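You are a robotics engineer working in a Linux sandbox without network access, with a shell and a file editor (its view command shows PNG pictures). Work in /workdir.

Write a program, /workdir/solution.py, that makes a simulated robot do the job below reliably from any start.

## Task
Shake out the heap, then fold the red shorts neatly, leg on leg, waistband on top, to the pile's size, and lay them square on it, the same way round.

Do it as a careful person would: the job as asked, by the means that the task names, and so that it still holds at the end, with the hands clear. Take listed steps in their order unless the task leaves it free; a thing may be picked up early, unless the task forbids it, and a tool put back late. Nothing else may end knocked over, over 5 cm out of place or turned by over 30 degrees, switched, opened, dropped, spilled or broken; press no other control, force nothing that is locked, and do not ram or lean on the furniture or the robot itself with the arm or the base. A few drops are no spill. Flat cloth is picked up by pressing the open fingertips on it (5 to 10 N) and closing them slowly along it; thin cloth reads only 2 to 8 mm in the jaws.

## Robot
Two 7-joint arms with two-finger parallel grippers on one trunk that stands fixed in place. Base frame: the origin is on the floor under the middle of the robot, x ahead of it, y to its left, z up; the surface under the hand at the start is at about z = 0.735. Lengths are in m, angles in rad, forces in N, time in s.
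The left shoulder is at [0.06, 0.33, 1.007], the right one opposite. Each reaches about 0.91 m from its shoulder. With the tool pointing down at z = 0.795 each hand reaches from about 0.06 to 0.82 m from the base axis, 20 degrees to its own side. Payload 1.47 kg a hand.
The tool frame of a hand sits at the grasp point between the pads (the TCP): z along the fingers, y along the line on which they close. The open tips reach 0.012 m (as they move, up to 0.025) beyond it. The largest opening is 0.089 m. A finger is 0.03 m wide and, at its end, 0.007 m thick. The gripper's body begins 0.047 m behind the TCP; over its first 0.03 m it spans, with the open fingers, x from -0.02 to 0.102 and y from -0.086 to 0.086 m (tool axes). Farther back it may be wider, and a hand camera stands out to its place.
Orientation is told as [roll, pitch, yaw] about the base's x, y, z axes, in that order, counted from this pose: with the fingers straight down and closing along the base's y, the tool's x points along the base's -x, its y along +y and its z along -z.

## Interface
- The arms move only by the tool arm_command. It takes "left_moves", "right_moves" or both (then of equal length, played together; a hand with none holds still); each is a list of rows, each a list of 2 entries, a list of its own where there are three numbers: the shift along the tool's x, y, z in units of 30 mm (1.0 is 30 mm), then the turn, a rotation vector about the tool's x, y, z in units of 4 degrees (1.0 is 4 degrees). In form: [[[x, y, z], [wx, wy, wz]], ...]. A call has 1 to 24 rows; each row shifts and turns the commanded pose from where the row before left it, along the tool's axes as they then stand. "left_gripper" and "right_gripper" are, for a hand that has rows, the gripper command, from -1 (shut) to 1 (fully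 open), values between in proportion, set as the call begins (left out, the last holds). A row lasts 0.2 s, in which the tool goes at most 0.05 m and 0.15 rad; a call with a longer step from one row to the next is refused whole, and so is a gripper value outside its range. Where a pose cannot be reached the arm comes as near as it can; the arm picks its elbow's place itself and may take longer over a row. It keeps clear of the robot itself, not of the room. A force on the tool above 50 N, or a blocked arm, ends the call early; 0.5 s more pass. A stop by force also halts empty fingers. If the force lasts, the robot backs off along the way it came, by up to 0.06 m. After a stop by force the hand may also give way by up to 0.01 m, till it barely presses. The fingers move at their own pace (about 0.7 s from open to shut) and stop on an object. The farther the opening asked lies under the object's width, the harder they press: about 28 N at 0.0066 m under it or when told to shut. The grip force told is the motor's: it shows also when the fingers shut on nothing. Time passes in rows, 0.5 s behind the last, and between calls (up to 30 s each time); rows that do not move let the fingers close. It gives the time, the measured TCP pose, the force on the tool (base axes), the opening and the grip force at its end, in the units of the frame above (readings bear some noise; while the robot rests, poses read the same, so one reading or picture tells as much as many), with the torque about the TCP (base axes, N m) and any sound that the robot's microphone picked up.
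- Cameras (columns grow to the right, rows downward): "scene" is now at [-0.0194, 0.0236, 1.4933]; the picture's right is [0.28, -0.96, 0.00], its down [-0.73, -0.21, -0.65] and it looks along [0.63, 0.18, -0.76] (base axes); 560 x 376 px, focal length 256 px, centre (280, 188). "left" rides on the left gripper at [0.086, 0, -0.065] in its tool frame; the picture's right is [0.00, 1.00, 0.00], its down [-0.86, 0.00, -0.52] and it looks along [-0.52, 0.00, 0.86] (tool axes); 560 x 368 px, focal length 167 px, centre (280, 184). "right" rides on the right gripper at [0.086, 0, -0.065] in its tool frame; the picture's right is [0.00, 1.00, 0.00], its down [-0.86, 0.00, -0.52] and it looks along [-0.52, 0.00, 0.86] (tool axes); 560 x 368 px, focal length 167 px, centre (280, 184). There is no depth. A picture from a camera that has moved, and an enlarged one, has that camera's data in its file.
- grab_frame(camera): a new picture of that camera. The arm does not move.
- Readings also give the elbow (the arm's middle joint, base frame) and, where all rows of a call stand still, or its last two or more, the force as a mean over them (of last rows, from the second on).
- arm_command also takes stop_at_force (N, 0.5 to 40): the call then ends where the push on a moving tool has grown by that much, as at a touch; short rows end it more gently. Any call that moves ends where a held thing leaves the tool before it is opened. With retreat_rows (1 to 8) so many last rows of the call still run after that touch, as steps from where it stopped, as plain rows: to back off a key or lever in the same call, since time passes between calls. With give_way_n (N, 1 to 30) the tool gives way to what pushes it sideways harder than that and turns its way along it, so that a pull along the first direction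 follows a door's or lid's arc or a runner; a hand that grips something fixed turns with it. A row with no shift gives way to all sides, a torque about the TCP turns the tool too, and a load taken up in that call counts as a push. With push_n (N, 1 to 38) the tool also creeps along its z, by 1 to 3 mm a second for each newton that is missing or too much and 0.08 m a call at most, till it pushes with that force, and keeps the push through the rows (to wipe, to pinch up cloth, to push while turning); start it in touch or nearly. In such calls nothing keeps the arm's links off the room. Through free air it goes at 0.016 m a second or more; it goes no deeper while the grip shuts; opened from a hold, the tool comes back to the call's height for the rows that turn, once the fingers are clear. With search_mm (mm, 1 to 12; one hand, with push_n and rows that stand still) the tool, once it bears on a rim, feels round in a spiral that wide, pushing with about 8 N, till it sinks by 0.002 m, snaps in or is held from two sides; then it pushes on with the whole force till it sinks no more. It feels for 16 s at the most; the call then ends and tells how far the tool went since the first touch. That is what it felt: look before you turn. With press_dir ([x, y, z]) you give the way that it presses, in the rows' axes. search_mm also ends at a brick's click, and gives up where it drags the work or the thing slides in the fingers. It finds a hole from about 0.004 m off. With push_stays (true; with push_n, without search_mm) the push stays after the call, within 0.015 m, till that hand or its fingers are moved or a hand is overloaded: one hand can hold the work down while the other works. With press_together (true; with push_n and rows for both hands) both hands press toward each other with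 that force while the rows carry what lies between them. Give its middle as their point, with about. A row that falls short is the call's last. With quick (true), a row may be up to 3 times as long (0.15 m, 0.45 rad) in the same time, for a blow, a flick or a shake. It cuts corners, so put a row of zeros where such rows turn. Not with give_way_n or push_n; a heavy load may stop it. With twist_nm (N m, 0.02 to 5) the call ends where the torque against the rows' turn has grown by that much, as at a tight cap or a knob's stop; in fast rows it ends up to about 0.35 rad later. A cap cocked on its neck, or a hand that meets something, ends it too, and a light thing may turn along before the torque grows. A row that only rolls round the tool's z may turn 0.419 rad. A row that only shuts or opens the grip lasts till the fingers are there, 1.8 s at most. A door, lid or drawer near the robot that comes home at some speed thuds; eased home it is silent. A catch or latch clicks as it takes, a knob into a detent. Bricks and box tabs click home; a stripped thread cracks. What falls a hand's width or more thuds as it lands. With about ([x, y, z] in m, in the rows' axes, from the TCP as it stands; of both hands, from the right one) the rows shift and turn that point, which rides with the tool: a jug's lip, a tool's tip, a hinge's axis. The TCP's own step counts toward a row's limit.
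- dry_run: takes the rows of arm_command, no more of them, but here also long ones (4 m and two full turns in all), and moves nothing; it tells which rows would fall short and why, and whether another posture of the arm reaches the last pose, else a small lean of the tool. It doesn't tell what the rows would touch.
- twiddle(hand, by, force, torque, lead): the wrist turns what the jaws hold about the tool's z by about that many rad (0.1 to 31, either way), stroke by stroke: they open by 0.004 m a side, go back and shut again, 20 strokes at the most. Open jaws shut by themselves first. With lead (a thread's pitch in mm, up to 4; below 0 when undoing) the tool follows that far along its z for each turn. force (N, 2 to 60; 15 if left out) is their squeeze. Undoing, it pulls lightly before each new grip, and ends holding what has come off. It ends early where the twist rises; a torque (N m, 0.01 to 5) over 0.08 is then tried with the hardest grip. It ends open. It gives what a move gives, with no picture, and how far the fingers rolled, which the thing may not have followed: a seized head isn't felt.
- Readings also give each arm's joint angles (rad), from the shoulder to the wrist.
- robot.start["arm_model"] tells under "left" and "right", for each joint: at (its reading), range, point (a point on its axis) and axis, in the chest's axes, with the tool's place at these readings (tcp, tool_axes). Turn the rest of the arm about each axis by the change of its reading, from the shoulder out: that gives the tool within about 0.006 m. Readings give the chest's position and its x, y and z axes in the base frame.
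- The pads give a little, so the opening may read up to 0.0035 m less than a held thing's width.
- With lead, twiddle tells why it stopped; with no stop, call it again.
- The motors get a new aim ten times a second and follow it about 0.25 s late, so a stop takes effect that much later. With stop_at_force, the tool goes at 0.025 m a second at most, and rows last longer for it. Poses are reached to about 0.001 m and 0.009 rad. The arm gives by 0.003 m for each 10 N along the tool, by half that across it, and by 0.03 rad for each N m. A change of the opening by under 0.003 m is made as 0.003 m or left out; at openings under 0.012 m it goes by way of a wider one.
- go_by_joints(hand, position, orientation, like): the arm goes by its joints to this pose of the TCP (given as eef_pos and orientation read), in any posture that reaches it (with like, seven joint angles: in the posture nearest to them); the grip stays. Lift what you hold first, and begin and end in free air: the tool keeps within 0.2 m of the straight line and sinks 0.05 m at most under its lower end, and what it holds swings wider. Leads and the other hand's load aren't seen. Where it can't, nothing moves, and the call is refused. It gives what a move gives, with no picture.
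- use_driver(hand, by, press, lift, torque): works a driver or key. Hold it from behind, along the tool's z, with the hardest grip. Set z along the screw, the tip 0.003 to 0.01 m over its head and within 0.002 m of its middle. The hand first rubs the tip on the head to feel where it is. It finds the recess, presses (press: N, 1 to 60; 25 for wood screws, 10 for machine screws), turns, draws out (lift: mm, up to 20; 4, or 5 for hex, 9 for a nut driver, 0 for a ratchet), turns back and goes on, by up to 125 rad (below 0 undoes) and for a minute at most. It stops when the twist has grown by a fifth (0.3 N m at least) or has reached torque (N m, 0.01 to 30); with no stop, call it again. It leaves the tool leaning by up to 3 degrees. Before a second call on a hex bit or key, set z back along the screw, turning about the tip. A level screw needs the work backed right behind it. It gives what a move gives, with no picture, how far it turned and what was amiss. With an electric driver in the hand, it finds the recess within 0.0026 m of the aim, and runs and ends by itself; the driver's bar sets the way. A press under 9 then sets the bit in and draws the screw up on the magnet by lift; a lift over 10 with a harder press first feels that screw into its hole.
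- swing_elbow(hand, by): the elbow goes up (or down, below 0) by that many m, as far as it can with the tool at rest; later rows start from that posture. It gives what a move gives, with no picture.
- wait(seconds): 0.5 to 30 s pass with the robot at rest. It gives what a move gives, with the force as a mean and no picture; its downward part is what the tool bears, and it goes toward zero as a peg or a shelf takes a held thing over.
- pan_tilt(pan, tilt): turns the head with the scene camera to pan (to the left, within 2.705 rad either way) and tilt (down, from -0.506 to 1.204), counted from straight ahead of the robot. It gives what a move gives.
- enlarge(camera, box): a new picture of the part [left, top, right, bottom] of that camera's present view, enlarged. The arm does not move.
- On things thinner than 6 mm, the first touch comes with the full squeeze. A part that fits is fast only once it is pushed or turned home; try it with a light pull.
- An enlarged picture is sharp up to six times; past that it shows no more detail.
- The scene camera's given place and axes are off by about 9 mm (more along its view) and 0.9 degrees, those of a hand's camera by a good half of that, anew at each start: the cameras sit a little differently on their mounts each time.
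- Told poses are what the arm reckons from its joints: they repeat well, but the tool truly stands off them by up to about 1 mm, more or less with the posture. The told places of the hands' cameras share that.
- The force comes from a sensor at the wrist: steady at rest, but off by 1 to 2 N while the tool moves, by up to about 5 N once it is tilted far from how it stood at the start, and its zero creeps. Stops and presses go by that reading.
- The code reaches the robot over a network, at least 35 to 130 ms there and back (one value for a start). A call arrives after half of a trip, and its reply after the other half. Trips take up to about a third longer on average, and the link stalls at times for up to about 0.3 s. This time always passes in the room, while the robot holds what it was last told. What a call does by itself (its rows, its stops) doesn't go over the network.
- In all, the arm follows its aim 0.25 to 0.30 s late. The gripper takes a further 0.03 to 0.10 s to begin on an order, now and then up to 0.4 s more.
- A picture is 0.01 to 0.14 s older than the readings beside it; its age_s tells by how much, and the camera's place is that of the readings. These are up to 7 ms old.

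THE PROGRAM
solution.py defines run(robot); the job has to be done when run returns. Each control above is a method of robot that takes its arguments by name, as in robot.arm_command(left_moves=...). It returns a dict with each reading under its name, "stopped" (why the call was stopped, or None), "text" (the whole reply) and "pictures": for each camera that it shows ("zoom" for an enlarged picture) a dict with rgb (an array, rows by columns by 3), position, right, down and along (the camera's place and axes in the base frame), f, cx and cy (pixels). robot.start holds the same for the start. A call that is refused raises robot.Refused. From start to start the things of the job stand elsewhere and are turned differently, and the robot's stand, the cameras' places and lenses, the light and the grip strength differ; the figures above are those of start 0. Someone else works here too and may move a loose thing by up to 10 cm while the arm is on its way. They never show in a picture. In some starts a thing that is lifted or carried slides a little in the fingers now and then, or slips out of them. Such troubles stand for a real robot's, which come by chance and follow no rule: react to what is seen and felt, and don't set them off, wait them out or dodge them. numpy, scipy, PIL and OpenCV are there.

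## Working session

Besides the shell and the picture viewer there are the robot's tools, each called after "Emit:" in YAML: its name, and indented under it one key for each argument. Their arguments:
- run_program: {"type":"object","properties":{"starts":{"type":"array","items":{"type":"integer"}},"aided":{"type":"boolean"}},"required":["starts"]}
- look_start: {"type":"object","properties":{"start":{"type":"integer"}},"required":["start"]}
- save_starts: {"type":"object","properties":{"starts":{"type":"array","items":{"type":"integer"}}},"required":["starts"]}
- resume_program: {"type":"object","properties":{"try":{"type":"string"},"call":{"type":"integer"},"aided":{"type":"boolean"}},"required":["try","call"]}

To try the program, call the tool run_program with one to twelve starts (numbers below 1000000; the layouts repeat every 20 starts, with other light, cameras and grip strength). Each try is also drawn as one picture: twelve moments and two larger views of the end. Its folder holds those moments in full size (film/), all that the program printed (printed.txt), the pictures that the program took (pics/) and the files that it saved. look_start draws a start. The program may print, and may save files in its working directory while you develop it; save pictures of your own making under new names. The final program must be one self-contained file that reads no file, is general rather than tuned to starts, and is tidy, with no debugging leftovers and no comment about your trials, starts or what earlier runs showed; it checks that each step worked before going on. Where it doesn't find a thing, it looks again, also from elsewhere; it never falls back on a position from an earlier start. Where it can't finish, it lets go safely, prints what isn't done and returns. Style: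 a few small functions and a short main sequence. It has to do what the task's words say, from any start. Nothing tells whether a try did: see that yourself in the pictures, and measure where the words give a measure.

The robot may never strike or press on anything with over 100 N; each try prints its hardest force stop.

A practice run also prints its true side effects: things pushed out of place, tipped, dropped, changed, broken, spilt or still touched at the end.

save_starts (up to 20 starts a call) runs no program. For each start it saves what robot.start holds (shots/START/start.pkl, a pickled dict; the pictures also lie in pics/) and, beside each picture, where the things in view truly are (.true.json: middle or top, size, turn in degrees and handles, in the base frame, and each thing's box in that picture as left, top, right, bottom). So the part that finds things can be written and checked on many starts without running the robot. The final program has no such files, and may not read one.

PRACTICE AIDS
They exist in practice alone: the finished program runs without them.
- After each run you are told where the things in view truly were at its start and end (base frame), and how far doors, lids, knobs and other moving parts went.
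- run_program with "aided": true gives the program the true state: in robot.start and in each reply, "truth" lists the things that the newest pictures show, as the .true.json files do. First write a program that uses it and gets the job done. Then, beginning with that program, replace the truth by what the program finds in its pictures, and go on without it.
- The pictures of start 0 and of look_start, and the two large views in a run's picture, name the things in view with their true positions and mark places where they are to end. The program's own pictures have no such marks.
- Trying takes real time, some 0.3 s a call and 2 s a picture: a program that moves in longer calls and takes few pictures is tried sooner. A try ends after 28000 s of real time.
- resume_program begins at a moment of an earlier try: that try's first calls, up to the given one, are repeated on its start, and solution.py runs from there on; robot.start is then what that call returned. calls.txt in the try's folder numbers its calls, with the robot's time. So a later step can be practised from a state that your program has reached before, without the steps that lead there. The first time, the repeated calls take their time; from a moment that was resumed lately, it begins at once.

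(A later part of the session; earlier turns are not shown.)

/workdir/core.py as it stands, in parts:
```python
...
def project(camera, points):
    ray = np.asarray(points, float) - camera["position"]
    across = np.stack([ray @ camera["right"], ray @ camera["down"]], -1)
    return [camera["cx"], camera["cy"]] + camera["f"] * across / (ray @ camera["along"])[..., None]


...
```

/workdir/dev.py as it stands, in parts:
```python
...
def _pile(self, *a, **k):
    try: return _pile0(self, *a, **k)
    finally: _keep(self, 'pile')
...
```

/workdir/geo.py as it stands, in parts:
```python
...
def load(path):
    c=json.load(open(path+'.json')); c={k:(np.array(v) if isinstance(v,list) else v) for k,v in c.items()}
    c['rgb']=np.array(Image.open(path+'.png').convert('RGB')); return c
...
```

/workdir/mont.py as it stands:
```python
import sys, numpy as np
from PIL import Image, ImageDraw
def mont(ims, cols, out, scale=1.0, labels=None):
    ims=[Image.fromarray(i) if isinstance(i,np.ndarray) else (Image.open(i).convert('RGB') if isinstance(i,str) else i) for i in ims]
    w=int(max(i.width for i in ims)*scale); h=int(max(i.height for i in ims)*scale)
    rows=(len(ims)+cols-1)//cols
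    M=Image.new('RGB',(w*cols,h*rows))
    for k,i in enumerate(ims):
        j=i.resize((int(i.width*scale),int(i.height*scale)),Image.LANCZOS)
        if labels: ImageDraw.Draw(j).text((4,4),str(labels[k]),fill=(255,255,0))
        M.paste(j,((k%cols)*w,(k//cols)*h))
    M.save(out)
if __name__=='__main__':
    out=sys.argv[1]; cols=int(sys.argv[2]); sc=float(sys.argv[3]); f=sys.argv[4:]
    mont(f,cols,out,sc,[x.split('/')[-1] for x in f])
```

View /workdir/view/b.png

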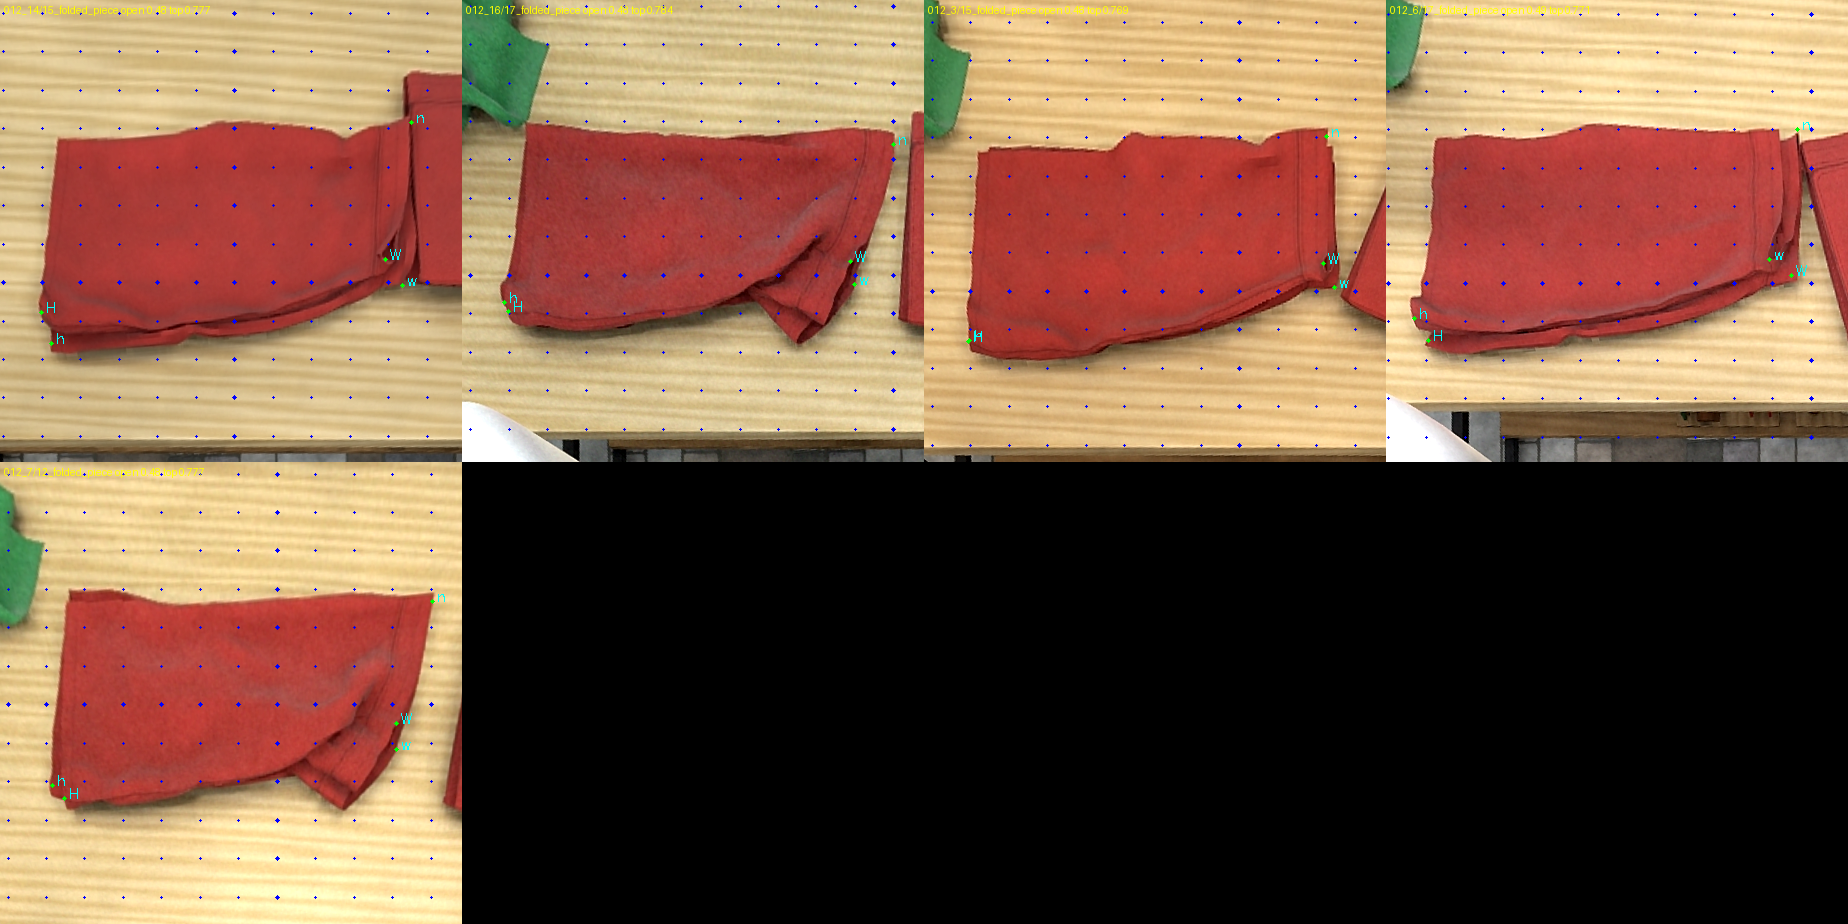

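View /workdir/view/c.png

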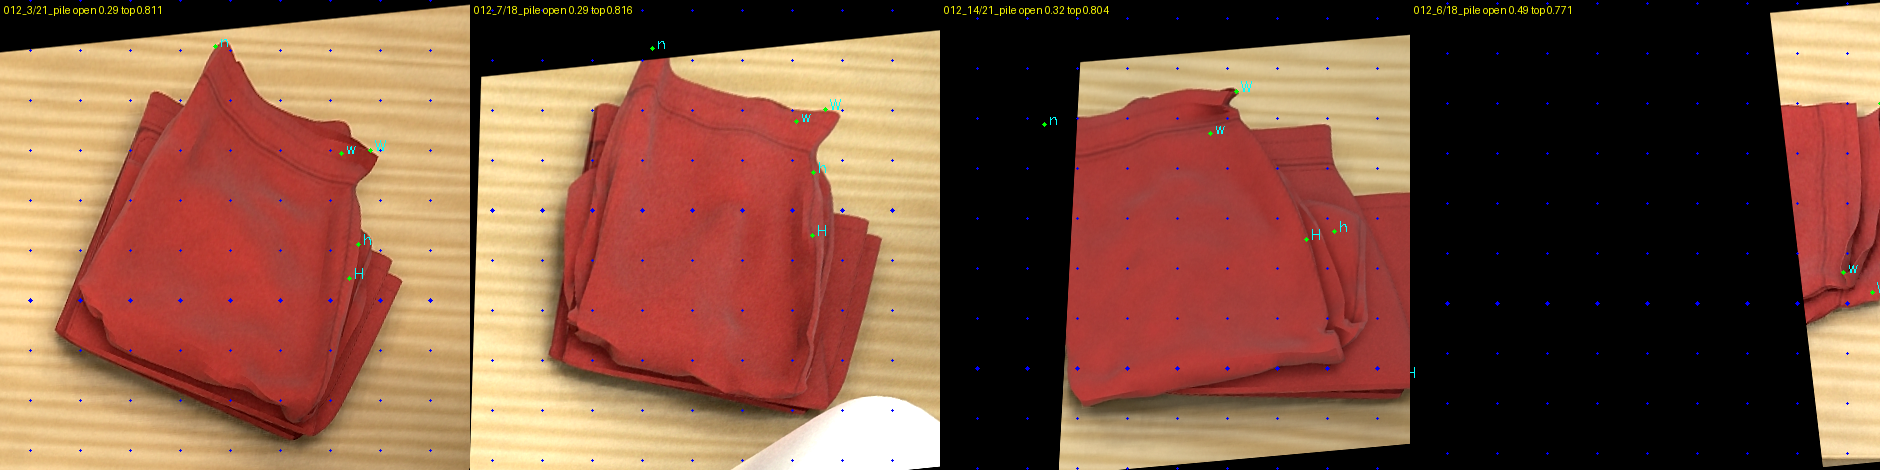

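View /workdir/view/a.png

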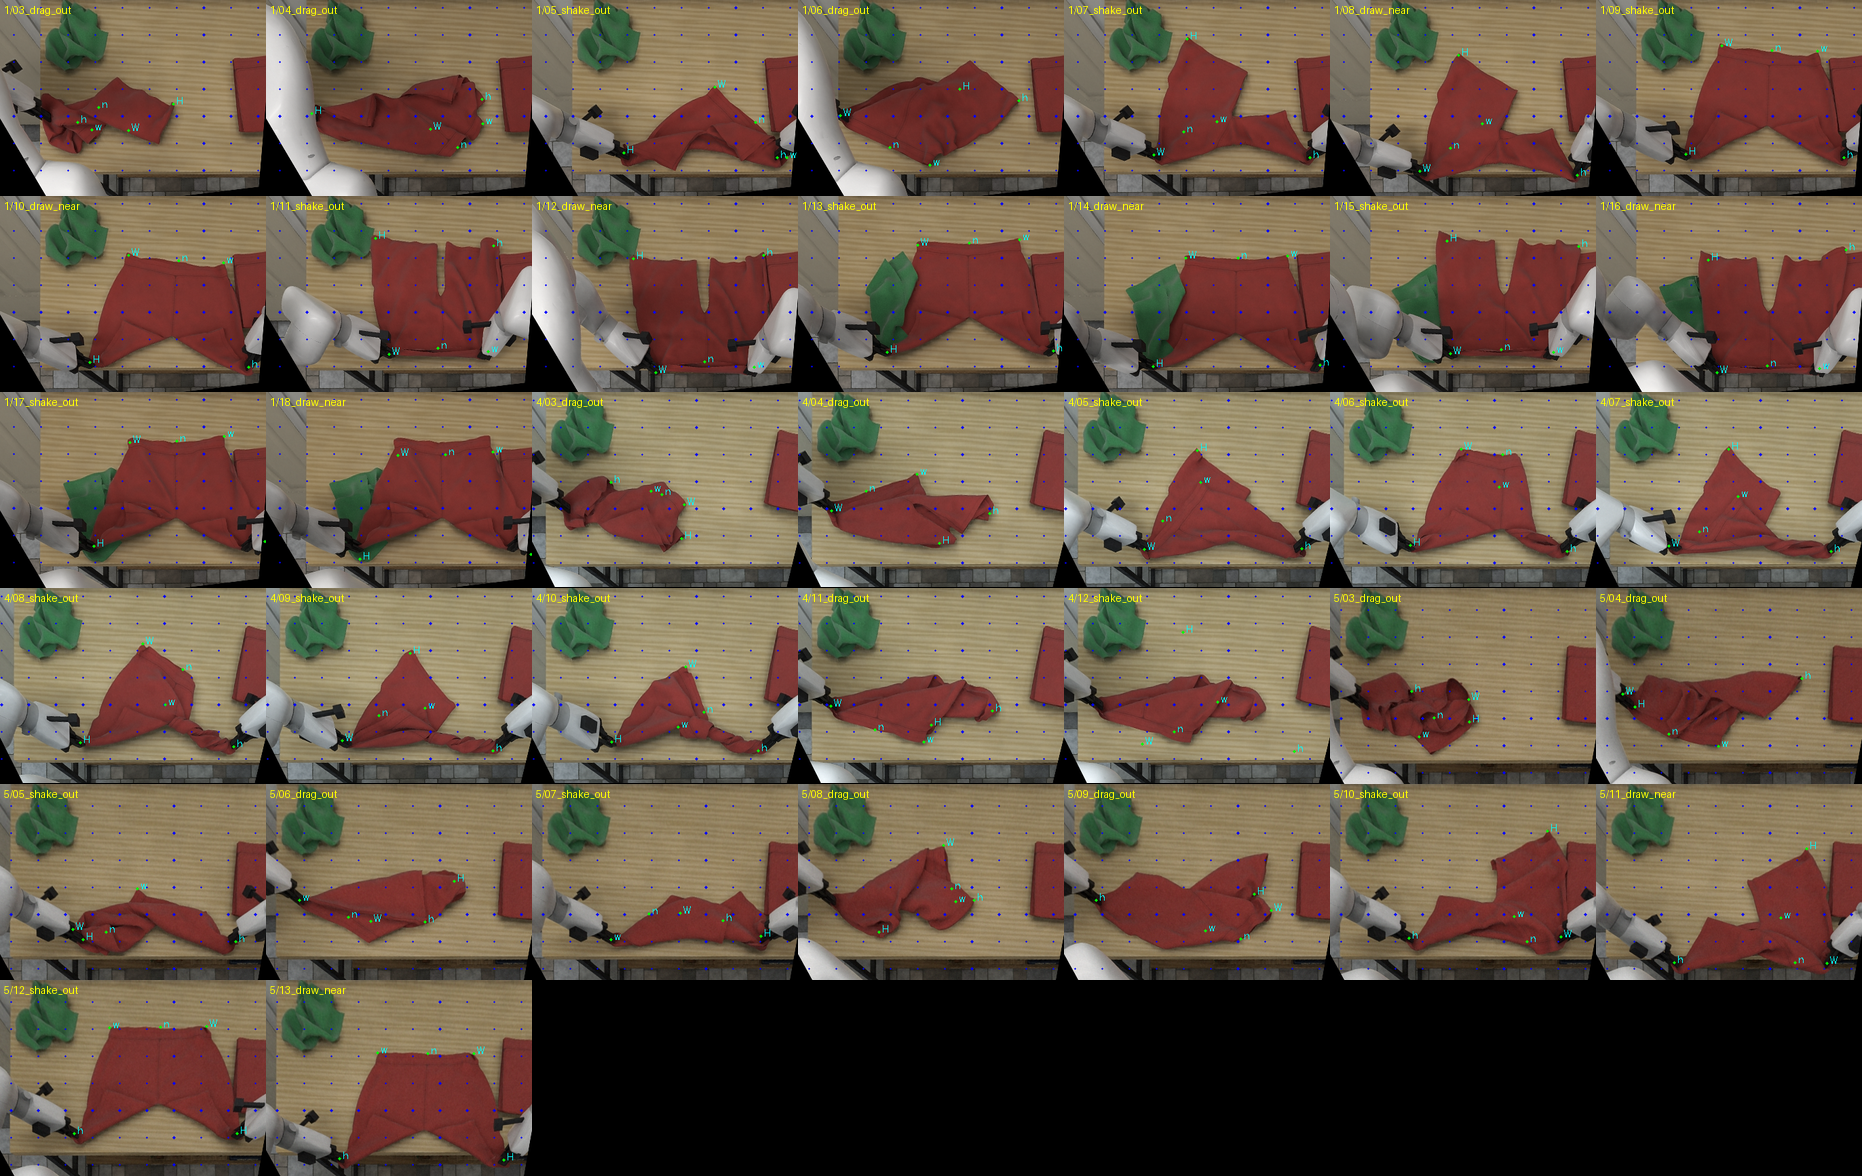

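```bash
cd /workdir && python3 - <<'EOF'
import pickle,glob,json
for k,n in ((3,'look21_pile'),(7,'look18_pile'),(3,'look15_folded_piece'),(3,'look09_shake_out')):
    d=pickle.load(open(f'runs/012_start{k}/{n}.pkl','rb'))
    for t in d['truth']: 
        if 'shorts' in t['name']: print(k,n,t)
    print(d['scene']['pile_corner'],d['scene']['pile_angle'])
EOF
grep -v "^        q" runs/012_start3/log.txt | sed -n '/#77 /,$p' | cut -c1-300
```

```text
3 look21_pile {'name': 'red football shorts', 'centre': [0.544, -0.305, 0.779], 'corners': [[0.375, -0.368, 0.792], [0.669, -0.427, 0.762], [0.733, -0.276, 0.785], [0.484, -0.15, 0.788]], 'top_z': 0.811, 'own_corners': [[0.527, -0.424, 0.768], [0.558, -0.431, 0.772], [0.665, -0.423, 0.755], [0.628, -0.426, 0.798]], 'lies_open': 0.29, 'neck': [0.732, -0.278, 0.795]}
3 look21_pile {'name': 'folded red shorts', 'centre': [0.543, -0.327, 0.759], 'size': [0.317, 0.278, 0.016], 'yaw': -110.0, 'tilt': 0, 'foot_top_z': [0.751, 0.767]}
3 look21_pile {'name': 'folded red shorts', 'centre': [0.548, -0.313, 0.743], 'size': [0.317, 0.278, 0.016], 'yaw': -113.0, 'tilt': 0, 'foot_top_z': [0.732, 0.753]}
[ 0.4774729  -0.12769065] -0.3735466125084776
7 look18_pile {'name': 'red football shorts', 'centre': [0.462, -0.36, 0.781], 'corners': [[0.313, -0.449, 0.799], [0.571, -0.479, 0.8], [0.645, -0.297, 0.779], [0.372, -0.227, 0.801]], 'top_z': 0.816, 'own_corners': [[0.476, -0.472, 0.773], [0.541, -0.474, 0.771], [0.592, -0.457, 0.771], [0.575, -0.463, 0.805]], 'lies_open': 0.29, 'neck': [0.641, -0.301, 0.797]}
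7 look18_pile {'name': 'folded red shorts', 'centre': [0.463, -0.397, 0.759], 'size': [0.317, 0.278, 0.016], 'yaw': -99.0, 'tilt': 0, 'foot_top_z': [0.751, 0.767]}
7 look18_pile {'name': 'folded red shorts', 'centre': [0.458, -0.388, 0.743], 'size': [0.317, 0.278, 0.016], 'yaw': -101.0, 'tilt': 0, 'foot_top_z': [0.732, 0.753]}
[ 0.36512736 -0.20361289] -0.19094790447357615
3 look15_folded_piece {'name': 'red football shorts', 'centre': [0.565, 0.109, 0.742], 'corners': [[0.423, 0.351, 0.737], [0.507, -0.126, 0.747], [0.691, -0.112, 0.763], [0.692, 0.327, 0.737]], 'top_z': 0.769, 'own_corners': [[0.429, 0.348, 0.75], [0.436, 0.351, 0.742], [0.507, -0.124, 0.739], [0.515, -0.105, 0.769]], 'lies_open': 0.48, 'neck': [0.69, -0.112, 0.753]}
3 look15_folded_piece {'name': 'folded red shorts', 'centre': [0.543, -0.327, 0.759], 'size': [0.317, 0.278, 0.016], 'yaw': -110.0, 'tilt': 0, 'foot_top_z': [0.751, 0.767]}
3 look15_folded_piece {'name': 'folded red shorts', 'centre': [0.548, -0.313, 0.743], 'size': [0.317, 0.278, 0.016], 'yaw': -113.0, 'tilt': 0, 'foot_top_z': [0.732, 0.753]}
[ 0.47149273 -0.12621047] -0.3491741611603994
3 look09_shake_out {'name': 'red football shorts', 'centre': [0.549, 0.114, 0.741], 'corners': [[0.333, 0.301, 0.755], [0.335, -0.082, 0.749], [0.783, -0.17, 0.747], [0.782, 0.304, 0.756]], 'top_z': 0.772, 'own_corners': [[0.724, 0.299, 0.736], [0.779, -0.16, 0.741], [0.337, -0.082, 0.76], [0.345, 0.295, 0.743]], 'lies_open': 0.87, 'neck': [0.34, 0.102, 0.756]}
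3 look09_shake_out {'name': 'folded red shorts', 'centre': [0.543, -0.327, 0.759], 'size': [0.317, 0.278, 0.016], 'yaw': -110.0, 'tilt': 0, 'foot_top_z': [0.751, 0.767]}
3 look09_shake_out {'name': 'folded red shorts', 'centre': [0.548, -0.313, 0.743], 'size': [0.317, 0.278, 0.016], 'yaw': -113.0, 'tilt': 0, 'foot_top_z': [0.732, 0.753]}
[ 0.47149273 -0.12621047] -0.3491741611603994
#77 [pinch_inner_hems/pinch/gather/move] t=157.9 w=1704 l:[0.743, 0.11, 0.773, 0.034, 0.11, 0.004] F=[-0.3, -0.1, 0.7] op=0.0883 r:[0.339, -0.07, 0.775, 1.615, -0.13, 0.382] F=[1.0, 0.6, 0.4] op=0.0035 
#78 [pinch/gather/stay] t=159.7 w=1718 l:[0.745, 0.11, 0.753, 0.034, 0.108, 0.004] F=[-0.3, 0.2, 0.4] op=0.0883 r:[0.339, -0.07, 0.775, 1.615, -0.13, 0.382] F=[1.0, 0.6, 0.6] op=0.0035 
#79 [pinch/gather/stay] t=161.5 w=1733 l:[0.746, 0.11, 0.751, 0.034, 0.11, 0.004] F=[-1.5, 0.3, 6.4] op=0.0893 r:[0.339, -0.07, 0.775, 1.615, -0.13, 0.382] F=[1.1, 0.7, 0.4] op=0.0035 
#80 [pinch/gather/stay] t=163.1 w=1749 l:[0.748, 0.11, 0.759, 0.034, 0.114, -0.0] F=[0.4, 0.9, 9.4] op=0.0605 r:[0.339, -0.07, 0.775, 1.614, -0.128, 0.382] F=[1.1, 0.7, 0.4] op=0.0035 
#81 [pinch/gather/stay] t=164.6 w=1774 l:[0.747, 0.11, 0.763, 0.034, 0.112, -0.001] F=[0.5, 0.9, 8.3] op=0.0304 r:[0.339, -0.07, 0.775, 1.614, -0.128, 0.382] F=[1.0, 0.6, 0.3] op=0.0035 
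#82 [pinch/gather/stay] t=166.9 w=1797 l:[0.745, 0.11, 0.763, 0.029, 0.11, -0.004] F=[-1.7, 0.4, 7.0] op=0.0035 r:[0.339, -0.07, 0.775, 1.614, -0.128, 0.382] F=[1.1, 0.8, 0.4] op=0.0035 
#83 [fold_leg_on_leg/pinch_inner_hems/_snap] enlarge
     truth {'top_z': 0.767, 'own_corners': [[0.732, 0.274, 0.736], [0.783, -0.12, 0.746], [0.337, -0.082, 0.76], [0.346, 0.289, 0.756]], 'lies_open': 0.85, 'neck': [0.335, 0.099, 0.749]}
     pile [([0.543, -0.327, 0.759], -110.0), ([0.548, -0.313, 0.743], -113.0)]
#84 [fold_leg_on_leg/let_go/stay] t=168.1 w=1810 l:[0.746, 0.11, 0.763, 0.029, 0.11, -0.004] F=[-2.0, 0.3, 7.3] op=0.0035 r:[0.339, -0.07, 0.775, 1.615, -0.13, 0.382] F=[0.2, 0.3, 0.0] op=0.0579 
#85 [fold_leg_on_leg/pinch_in_line/move] t=170.0 w=1829 l:[0.744, 0.12, 0.769, 0.034, 0.112, -0.646] F=[0.8, 1.9, 0.6] op=0.0035 r:[0.339, -0.07, 0.815, 1.615, -0.13, 0.382] F=[0.1, 0.3, -0.3] op=0.0579 
#86 [pinch_in_line/pinch/gather/move] t=175.0 w=1867 l:[0.744, 0.12, 0.769, 0.034, 0.112, -0.644] F=[0.5, 2.0, 1.0] op=0.0035 r:[0.369, 0.111, 0.77, 0.031, 0.346, 0.006] F=[0.0, -0.3, 0.2] op=0.0579 
#87 [pinch/gather/stay] t=176.8 w=1883 l:[0.744, 0.12, 0.769, 0.034, 0.112, -0.644] F=[0.2, 1.7, 0.7] op=0.0035 r:[0.374, 0.113, 0.763, 0.03, 0.354, 0.014] F=[-1.4, -1.6, 7.1] op=0.0582 
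#88 [pinch/gather/stay] t=178.4 w=1898 l:[0.744, 0.12, 0.769, 0.034, 0.112, -0.644] F=[0.6, 1.6, 0.7] op=0.0035 r:[0.375, 0.114, 0.766, 0.031, 0.351, 0.018] F=[0.5, -0.4, 8.6] op=0.0291 
#89 [pinch/gather/stay] t=179.9 w=1917 l:[0.744, 0.12, 0.769, 0.034, 0.112, -0.646] F=[0.5, 1.7, 0.8] op=0.0035 r:[0.375, 0.114, 0.767, 0.031, 0.352, 0.018] F=[0.3, -1.0, 9.2] op=0.0048 
#90 [fold_leg_on_leg/pinch_in_line/_snap] enlarge
     truth {'top_z': 0.773, 'own_corners': [[0.733, 0.27, 0.736], [0.782, -0.121, 0.747], [0.319, -0.052, 0.745], [0.345, 0.268, 0.756]], 'lies_open': 0.82, 'neck': [0.344, 0.112, 0.76]}
     pile []
#91 [fold_leg_on_leg/lift_and_turn/move] t=185.5 w=1987 l:[0.422, 0.303, 1.125, 1.58, -0.006, -0.152] F=[0.1, -0.5, -1.4] op=0.0035 r:[0.419, -0.063, 1.121, 1.578, -0.003, 0.141] F=[0.5, 0.7, -0.7] op=0.0045 
#92 [fold_leg_on_leg/shake_taut/move] t=186.9 w=2004 l:[0.422, 0.313, 1.125, 1.576, -0.006, -0.157] F=[0.3, -2.0, -0.8] op=0.0035 r:[0.418, -0.073, 1.12, 1.576, -0.004, 0.149] F=[0.4, 2.6, -1.0] op=0.0045 stopped in row 1 (right hand): the force on the tool changed by as much as was asked; the comma
#93 [fold_leg_on_leg/shake_taut/shake] t=189.1 w=2034 l:[0.421, 0.313, 1.126, 1.581, -0.003, -0.152] F=[0.0, -2.4, -1.2] op=0.0035 r:[0.418, -0.073, 1.12, 1.579, 0.001, 0.145] F=[0.4, 2.2, -0.8] op=0.0045 
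#94 [fold_leg_on_leg/shake_taut/_snap] enlarge
     truth {'top_z': 1.124, 'own_corners': [[0.415, 0.343, 0.862], [0.446, 0.337, 0.867], [0.454, -0.117, 0.93], [0.397, -0.108, 0.941]], 'lies_open': 0.13, 'neck': [0.423, -0.107, 1.114]}
     pile []
#95 [fold_leg_on_leg/move] t=193.0 w=2102 l:[0.662, 0.313, 0.774, 1.577, -0.006, -0.105] F=[-2.0, -2.1, 9.6] op=0.0035 r:[0.661, -0.072, 0.773, 1.589, -0.002, 0.103] F=[-0.2, 2.9, 2.6] op=0.0038 
#96 [release/let_go/stay] t=195.2 w=2127 l:[0.661, 0.312, 0.775, 1.577, -0.006, -0.105] F=[-0.5, 0.5, 0.3] op=0.0307 r:[0.66, -0.072, 0.774, 1.585, -0.002, 0.1] F=[0.5, -0.1, 0.6] op=0.0307 
#97 [fold_leg_on_leg/release/_snap] enlarge
     truth {'top_z': 0.774, 'own_corners': [[0.429, 0.348, 0.75], [0.436, 0.351, 0.742], [0.507, -0.124, 0.739], [0.51, -0.104, 0.769]], 'lies_open': 0.47, 'neck': [0.677, -0.11, 0.764]}
     pile [([0.548, -0.313, 0.743], -113.0), ([0.543, -0.327, 0.759], -110.0)]
#98 [fold_leg_on_leg/release/move] t=197.0 w=2141 l:[0.709, 0.314, 0.82, 1.587, 0.002, -0.096] F=[-0.2, 0.2, 0.1] op=0.0307 r:[0.71, -0.074, 0.819, 1.578, -0.001, 0.101] F=[0.4, 0.1, 0.2] op=0.0307 
#99 [fold_leg_on_leg/release/park/move] t=202.1 w=2149 l:[0.403, 0.632, 1.02, -0.002, 0.002, -0.005] F=[-0.2, 0.1, 0.0] op=0.0576 r:[0.401, -0.63, 1.021, 0.002, -0.001, -0.003] F=[0.3, -0.3, 0.3] op=0.0579 
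#100 [fold_leg_on_leg/release/park] t=204.6 w=2152 l:[0.402, 0.631, 1.02, 0.0, 0.0, -0.005] F=[-0.2, 0.5, 0.0] op=0.0576 r:[0.4, -0.63, 1.021, 0.002, 0.0, -0.003] F=[0.3, -0.4, 0.2] op=0.0579 
#101 [fold_onto_pile/folded_piece/shorts] enlarge
     truth {'top_z': 0.769, 'own_corners': [[0.429, 0.348, 0.75], [0.436, 0.351, 0.742], [0.507, -0.124, 0.739], [0.515, -0.105, 0.769]], 'lies_open': 0.48, 'neck': [0.69, -0.112, 0.753]}
     pile [([0.543, -0.327, 0.759], -110.0), ([0.548, -0.313, 0.743], -113.0)]
#102 [fold_onto_pile/measure_pile] enlarge
     truth {'top_z': 0.769, 'own_corners': [[0.429, 0.348, 0.75], [0.436, 0.351, 0.742], [0.507, -0.124, 0.739], [0.515, -0.105, 0.769]], 'lies_open': 0.48, 'neck': [0.69, -0.112, 0.753]}
     pile [([0.543, -0.327, 0.759], -110.0), ([0.548, -0.313, 0.743], -113.0)]
#103 [fold_onto_pile/pinch/gather/move] t=210.6 w=2162 l:[0.623, 0.238, 0.891, -2.516, -0.207, -0.014] F=[0.0, 0.6, 0.1] op=0.0614 r:[0.4, -0.63, 1.021, 0.002, 0.0, -0.003] F=[0.2, -0.3, 0.2] op=0.0579 
#104 [fold_onto_pile/pinch/gather/move] t=213.0 w=2170 l:[0.675, 0.153, 0.776, -3.062, -0.245, -0.018] F=[-0.1, 0.4, 0.2] op=0.0614 r:[0.401, -0.63, 1.021, 0.002, 0.0, -0.003] F=[0.2, -0.2, 0.4] op=0.0579 
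#105 [pinch/gather/stay] t=214.8 w=2190 l:[0.672, 0.153, 0.761, -3.059, -0.245, -0.024] F=[0.2, 1.0, 5.5] op=0.0621 r:[0.401, -0.63, 1.021, 0.002, 0.0, -0.003] F=[0.1, -0.2, 0.5] op=0.0579 
#106 [pinch/gather/stay] t=216.3 w=2217 l:[0.673, 0.151, 0.765, -3.058, -0.233, -0.031] F=[1.1, -0.9, 9.7] op=0.032 r:[0.401, -0.63, 1.021, 0.002, 0.0, -0.003] F=[0.0, -0.3, 0.4] op=0.0579 
#107 [pinch/gather/stay] t=217.7 w=2248 l:[0.673, 0.153, 0.765, -3.058, -0.24, -0.025] F=[-1.3, 2.0, 11.1] op=0.0083 r:[0.4, -0.63, 1.021, 0.002, 0.0, -0.003] F=[-0.1, -0.3, 0.5] op=0.0579 
#108 [fold_onto_pile/pinch_in_line/move] t=219.5 w=2281 l:[0.67, 0.163, 0.77, -3.057, -0.251, -0.669] F=[0.7, 2.8, 1.7] op=0.0067 r:[0.401, -0.63, 1.061, 0.002, 0.0, -0.003] F=[0.1, -0.2, 0.2] op=0.0579 
#109 [pinch_in_line/pinch/gather/move] t=225.3 w=2389 l:[0.671, 0.163, 0.77, -3.057, -0.251, -0.669] F=[0.3, 2.9, 1.2] op=0.0067 r:[0.468, 0.149, 0.776, 0.013, 0.349, 0.006] F=[-0.2, -0.4, 0.4] op=0.0621 
#110 [pinch/gather/stay] t=227.1 w=2427 l:[0.671, 0.164, 0.77, -3.057, -0.251, -0.669] F=[0.8, 2.8, 1.7] op=0.0067 r:[0.473, 0.151, 0.763, 0.014, 0.351, 0.009] F=[-1.9, -1.6, 6.4] op=0.0627 
#111 [pinch/gather/stay] t=228.7 w=2469 l:[0.671, 0.163, 0.77, -3.057, -0.251, -0.669] F=[1.0, 2.8, 1.4] op=0.0067 r:[0.476, 0.153, 0.767, 0.012, 0.356, 0.011] F=[0.5, 0.1, 8.9] op=0.032 
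#112 [pinch/gather/stay] t=230.6 w=2519 l:[0.671, 0.163, 0.77, -3.055, -0.249, -0.67] F=[1.1, 2.1, 1.6] op=0.0067 r:[0.475, 0.153, 0.767, 0.016, 0.354, 0.012] F=[0.4, -0.3, 10.4] op=0.009 
#113 [fold_onto_pile/pinch_in_line/_snap] enlarge
     truth {'top_z': 0.779, 'own_corners': [[0.446, 0.329, 0.757], [0.455, 0.335, 0.746], [0.495, -0.105, 0.739], [0.5, -0.076, 0.771]], 'lies_open': 0.42, 'neck': [0.671, -0.105, 0.761]}
     pile []
#114 [fold_onto_pile/lift_and_turn/move] t=236.3 w=2629 l:[0.664, 0.001, 1.087, -1.904, 0.265, -0.432] F=[0.6, 0.9, -0.6] op=0.0064 r:[0.594, -0.18, 1.081, 1.166, 0.477, 0.128] F=[0.2, 0.0, -1.1] op=0.007 
#115 [fold_onto_pile/shake] t=238.7 w=2669 l:[0.664, 0.001, 1.087, -1.896, 0.269, -0.423] F=[0.1, 1.2, -1.2] op=0.0064 r:[0.594, -0.18, 1.081, 1.166, 0.477, 0.128] F=[0.1, -0.1, -1.1] op=0.007 
#116 [fold_onto_pile/_snap] enlarge
     truth {'top_z': 1.088, 'own_corners': [[0.546, -0.184, 0.888], [0.574, -0.191, 0.872], [0.607, -0.162, 0.797], [0.653, -0.185, 0.833]], 'lies_open': 0.08, 'neck': [0.713, -0.026, 0.813]}
     pile [([0.543, -0.327, 0.759], -110.0), ([0.548, -0.313, 0.743], -113.0)]
#117 [fold_onto_pile/move] t=241.3 w=2724 l:[0.722, -0.249, 1.078, -1.908, 0.93, -0.926] F=[1.8, 2.4, -1.6] op=0.0064 r:[0.655, -0.427, 1.076, 1.169, 0.673, -0.203] F=[0.3, -0.9, -0.4] op=0.0064 
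#118 [fold_onto_pile/stay] t=242.5 w=2739 l:[0.723, -0.248, 1.078, -1.908, 0.93, -0.926] F=[1.6, 2.1, -1.4] op=0.0064 r:[0.656, -0.427, 1.076, 1.169, 0.673, -0.203] F=[0.4, -0.7, -0.4] op=0.0064 
#119 [fold_onto_pile/_snap] enlarge
     truth {'top_z': 1.085, 'own_corners': [[0.626, -0.449, 0.881], [0.652, -0.451, 0.87], [0.689, -0.41, 0.805], [0.732, -0.432, 0.845]], 'lies_open': 0.09, 'neck': [0.807, -0.289, 0.837]}
     pile [([0.543, -0.327, 0.759], -110.0), ([0.548, -0.313, 0.743], -113.0)]
#120 [fold_onto_pile/move] t=248.0 w=2843 l:[0.491, -0.16, 0.808, -1.904, 0.212, -0.457] F=[1.3, 0.8, 1.4] op=0.0061 r:[0.422, -0.336, 0.811, 1.168, 0.233, -0.105] F=[1.4, -0.3, 2.4] op=0.0064 
#121 [release/let_go/stay] t=249.9 w=2877 l:[0.49, -0.16, 0.808, -1.904, 0.214, -0.457] F=[0.3, 1.0, 0.6] op=0.0314 r:[0.422, -0.336, 0.81, 1.163, 0.232, -0.106] F=[0.0, -0.5, 0.5] op=0.0317 
#122 [fold_onto_pile/release/_snap] enlarge
     truth {'top_z': 0.815, 'own_corners': [[0.527, -0.424, 0.768], [0.558, -0.431, 0.772], [0.664, -0.423, 0.754], [0.645, -0.421, 0.799]], 'lies_open': 0.28, 'neck': [0.739, -0.268, 0.787]}
     pile [([0.543, -0.327, 0.759], -110.0), ([0.548, -0.313, 0.743], -113.0)]
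#123 [fold_onto_pile/release/move] t=252.3 w=2916 l:[0.444, -0.141, 0.859, -1.904, 0.214, -0.457] F=[0.6, 1.1, 0.8] op=0.0314 r:[0.376, -0.318, 0.86, 1.166, -0.068, -0.164] F=[0.2, -0.3, 0.6] op=0.0317 
#124 [fold_onto_pile/release/park/move] t=258.1 w=2929 l:[0.404, 0.629, 1.019, -0.006, -0.005, 0.002] F=[0.1, 0.4, -0.1] op=0.0579 r:[0.399, -0.63, 1.02, -0.001, -0.0, 0.0] F=[0.4, 0.0, 0.4] op=0.0576 
#125 [fold_onto_pile/release/park] t=261.2 w=2934 l:[0.404, 0.629, 1.019, -0.007, -0.005, 0.002] F=[-0.1, 0.4, -0.1] op=0.0579 r:[0.399, -0.63, 1.02, 0.004, 0.002, 0.003] F=[0.4, -0.3, 0.4] op=0.0576 
#126 [fold_onto_pile/measure_pile] enlarge
     truth {'top_z': 0.811, 'own_corners': [[0.527, -0.424, 0.768], [0.558, -0.431, 0.772], [0.665, -0.423, 0.755], [0.628, -0.426, 0.798]], 'lies_open': 0.29, 'neck': [0.732, -0.278, 0.795]}
     pile [([0.543, -0.327, 0.759], -110.0), ([0.548, -0.313, 0.743], -113.0)]
```

View /workdir/runs/012_start3/film.png

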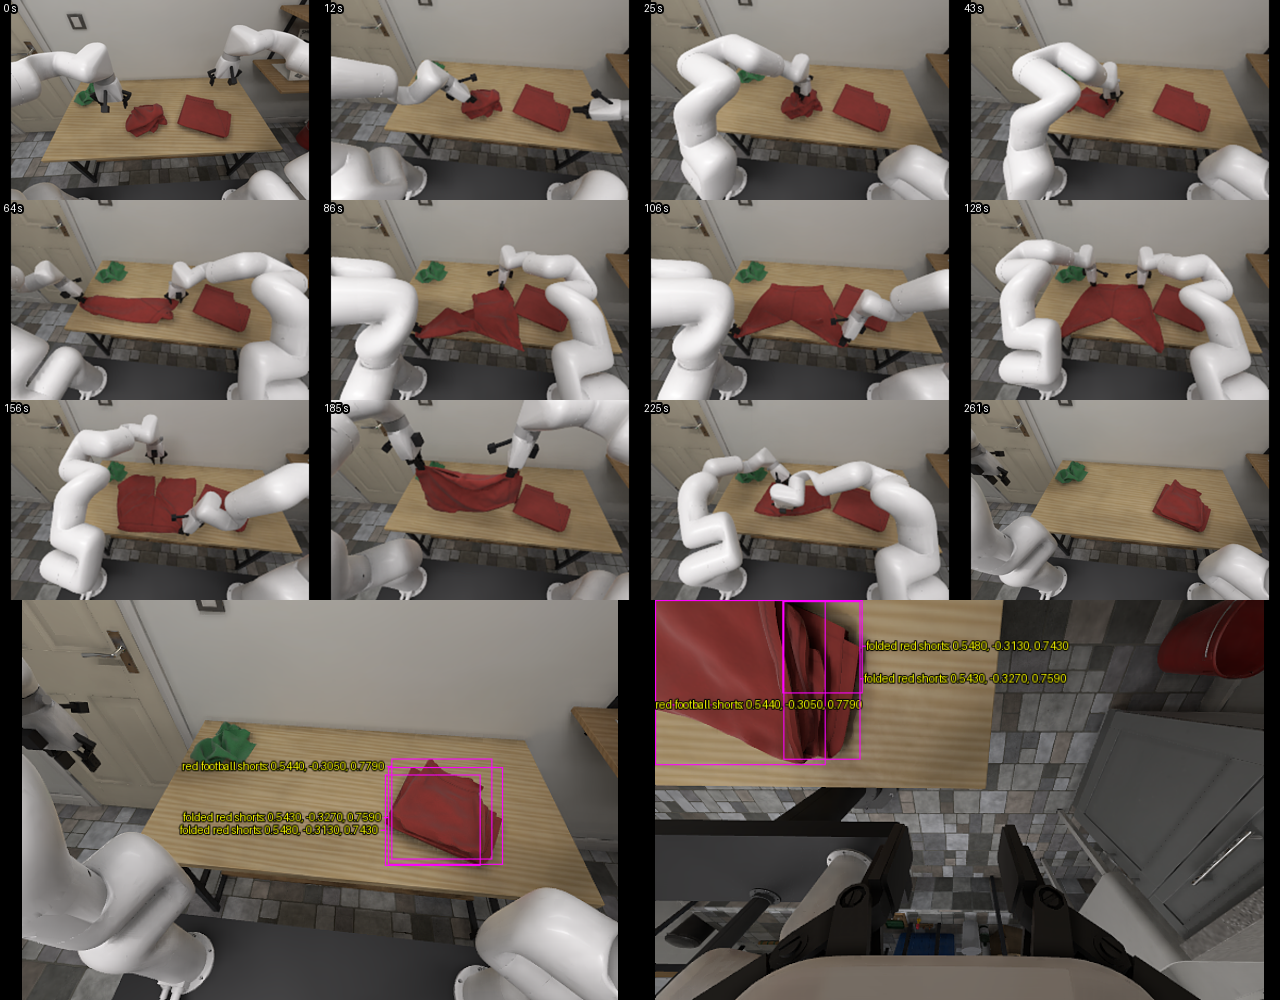

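```bash
cd /workdir && cat > pf.py <<'EOF'
"""pile-frame views: pf.py cols z globs"""
import pickle,sys,glob,numpy as np,cv2,geo
from mont import mont
def frame(cam,o,a,z,lo=(-0.06,-0.36),hi=(0.34,0.06),res=0.0009):
    u=np.array([np.cos(a),np.sin(a)]); v=np.array([-u[1],u[0]])
    V,U=np.meshgrid(np.arange(hi[1],lo[1],-res),np.arange(hi[0],lo[0],-res))
    P=np.dstack([o[0]+U*u[0]+V*v[0],o[1]+U*u[1]+V*v[1],np.full_like(U,z)])
    px=geo.project(cam,P.reshape(-1,3)).reshape(*U.shape,2).astype(np.float32)-0.5
    im=cv2.remap(cam['rgb'],px,None,cv2.INTER_CUBIC); im=np.clip((im.astype(float)-15)*1.5,0,255).astype(np.uint8)
    pix=lambda p:(int((hi[1]-p[1])/res),int((hi[0]-p[0])/res))
    for a_ in np.arange(-0.05,0.6,0.05):
        for b in np.arange(-0.35,0.06,0.05): cv2.circle(im,pix((a_,b)),1,(0,0,255),-1)
    return im,pix,lambda p:np.array([(p[:2]-o)@u,(p[:2]-o)@v])
def true_pile(f):
    import os
    for g in [f]+sorted(glob.glob(os.path.dirname(f)+'/look*_pile.pkl'))[::-1]:
        p=[t for t in pickle.load(open(g,'rb'))['truth'] if 'folded' in t['name'] and t['centre'][2]>0.75]
        if p: break
    a=np.radians(p[0]['yaw']+90); u=np.array([np.cos(a),np.sin(a)]); v=np.array([-u[1],u[0]])
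    return np.array(p[0]['centre'][:2])-0.139*u+0.1585*v,a
if __name__=='__main__':
    ims=[];lab=[]
    for f in [x for a in sys.argv[3:] for x in sorted(glob.glob(a))]:
        d=pickle.load(open(f,'rb')); o,a=true_pile(f); im,pix,loc=frame(d['cam'],o,a,float(sys.argv[2]))
        cv2.rectangle(im,pix((0,0)),pix((0.278,-0.317)),(255,255,0),1)
        t=[t for t in d['truth'] if 'football' in t['name']]
        if t and np.linalg.norm(loc(np.array(t[0]['centre'])))<0.3:
            for n,p in zip('HhwWn++++',t[0]['own_corners']+[t[0]['neck']]+t[0]['corners']):
                q=pix(loc(np.array(p))); cv2.circle(im,q,2,(0,255,0),-1); cv2.putText(im,n+f' {(p[2]-0.767)*1000:.0f}',(q[0]+4,q[1]),0,0.4,(0,255,255),1)
        ims.append(im); lab.append(f[5:-4].replace('start','').replace('look',''))
    mont(ims,int(sys.argv[1]),'view/a.png',1.0,lab)
EOF
python3 pf.py 4 0.767 runs/012_start3/look01* runs/012_start7/look01* runs/012_start2/look01* runs/012_start9/look01* runs/012_start14/look01* runs/012_start6/look01* runs/012_start3/look21* runs/012_start7/look18*
```

```text
Traceback (most recent call last):
  File "/workdir/pf.py", line 24, in <module>
    d=pickle.load(open(f,'rb')); o,a=true_pile(f); im,pix,loc=frame(d['cam'],o,a,float(sys.argv[2]))
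                                     ~~~~~~~~~^^^
  File "/workdir/pf.py", line 19, in true_pile
    a=np.radians(p[0]['yaw']+90); u=np.array([np.cos(a),np.sin(a)]); v=np.array([-u[1],u[0]])
                 ~^^^
IndexError: list index out of range
```

View /workdir/view/a.png

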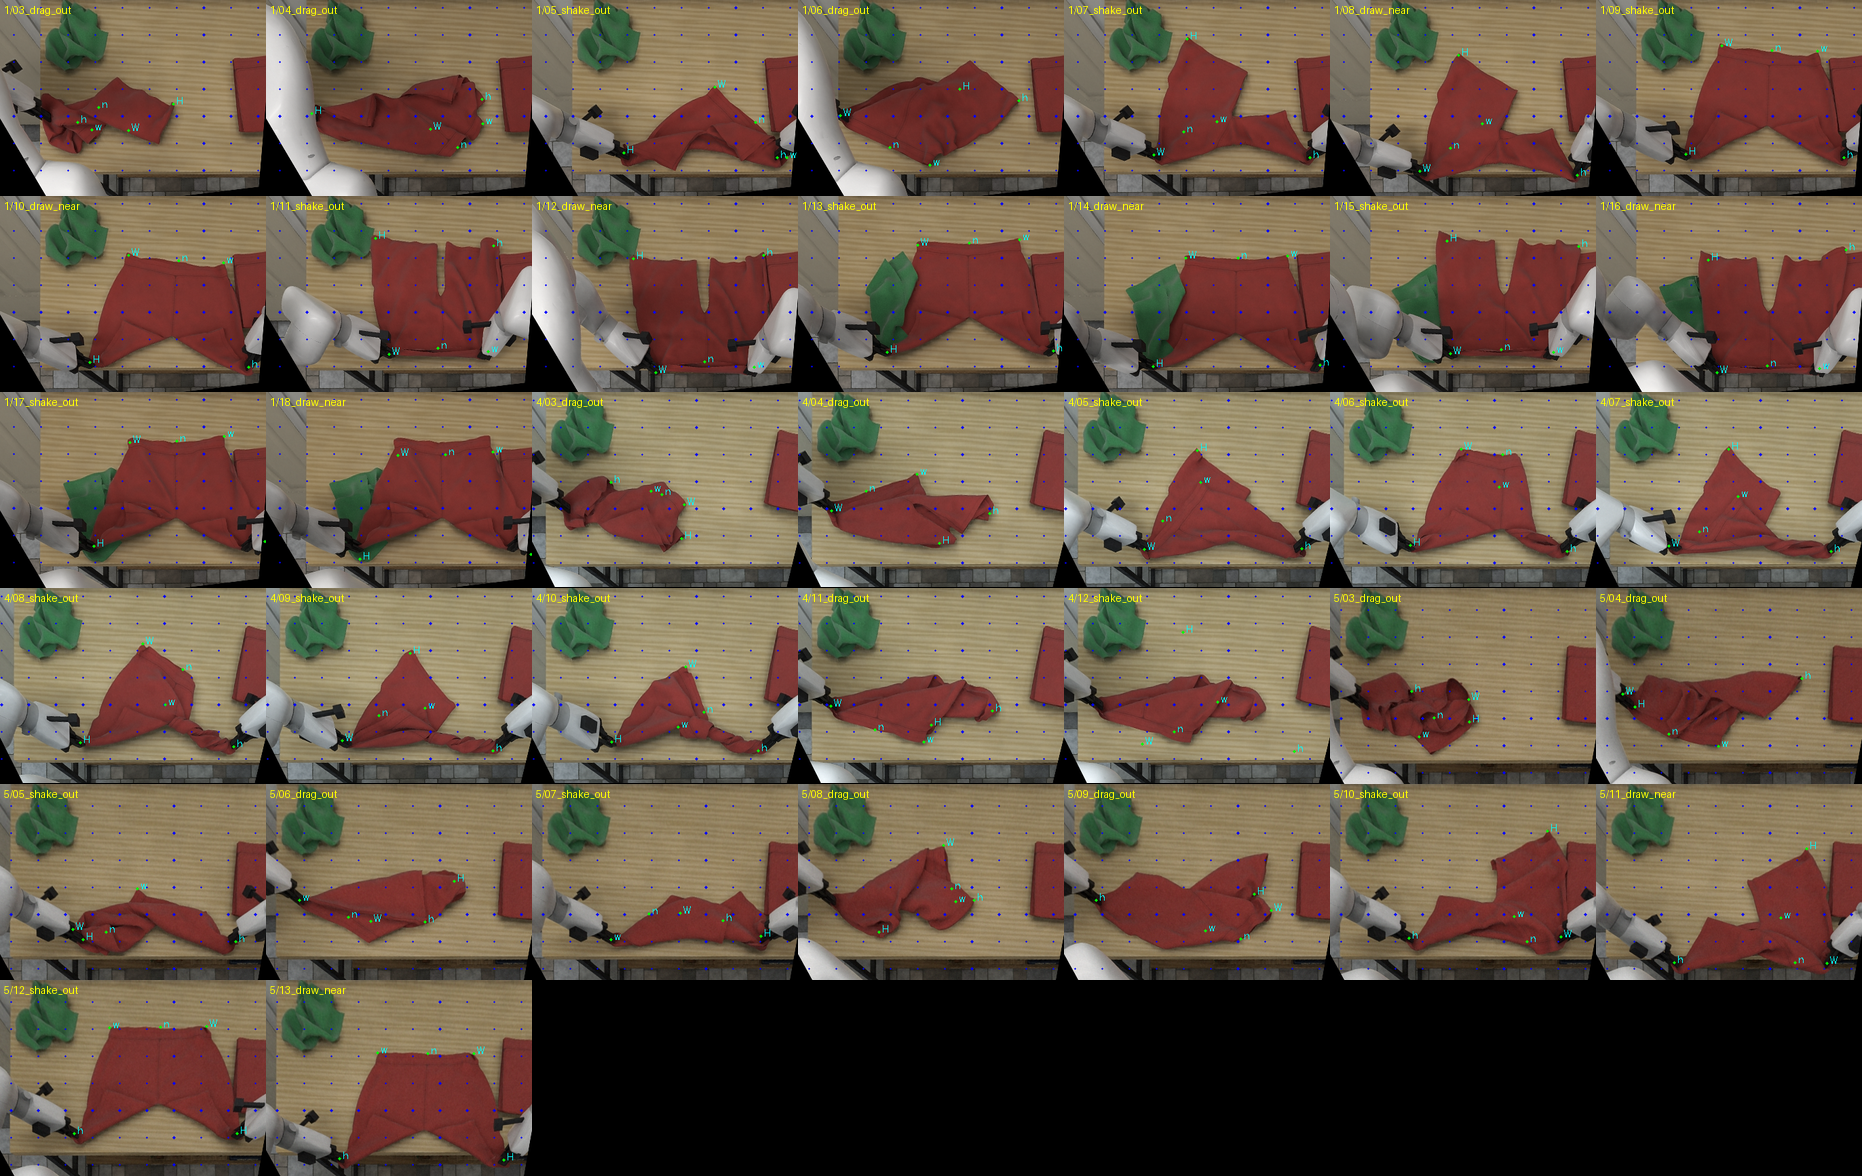

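```bash
cd /workdir && sed -i "s#sorted(glob.glob(os.path.dirname(f)+'/look\*_pile.pkl'))\[::-1\]#sorted(glob.glob(os.path.dirname(f)+'/look*.pkl'))[::-1]#" pf.py && python3 pf.py 4 0.767 runs/012_start3/look01* runs/012_start7/look01* runs/012_start2/look01* runs/012_start9/look01* runs/012_start14/look01* runs/012_start6/look01* runs/012_start3/look21* runs/012_start7/look18*
```

```text
(no output)
```

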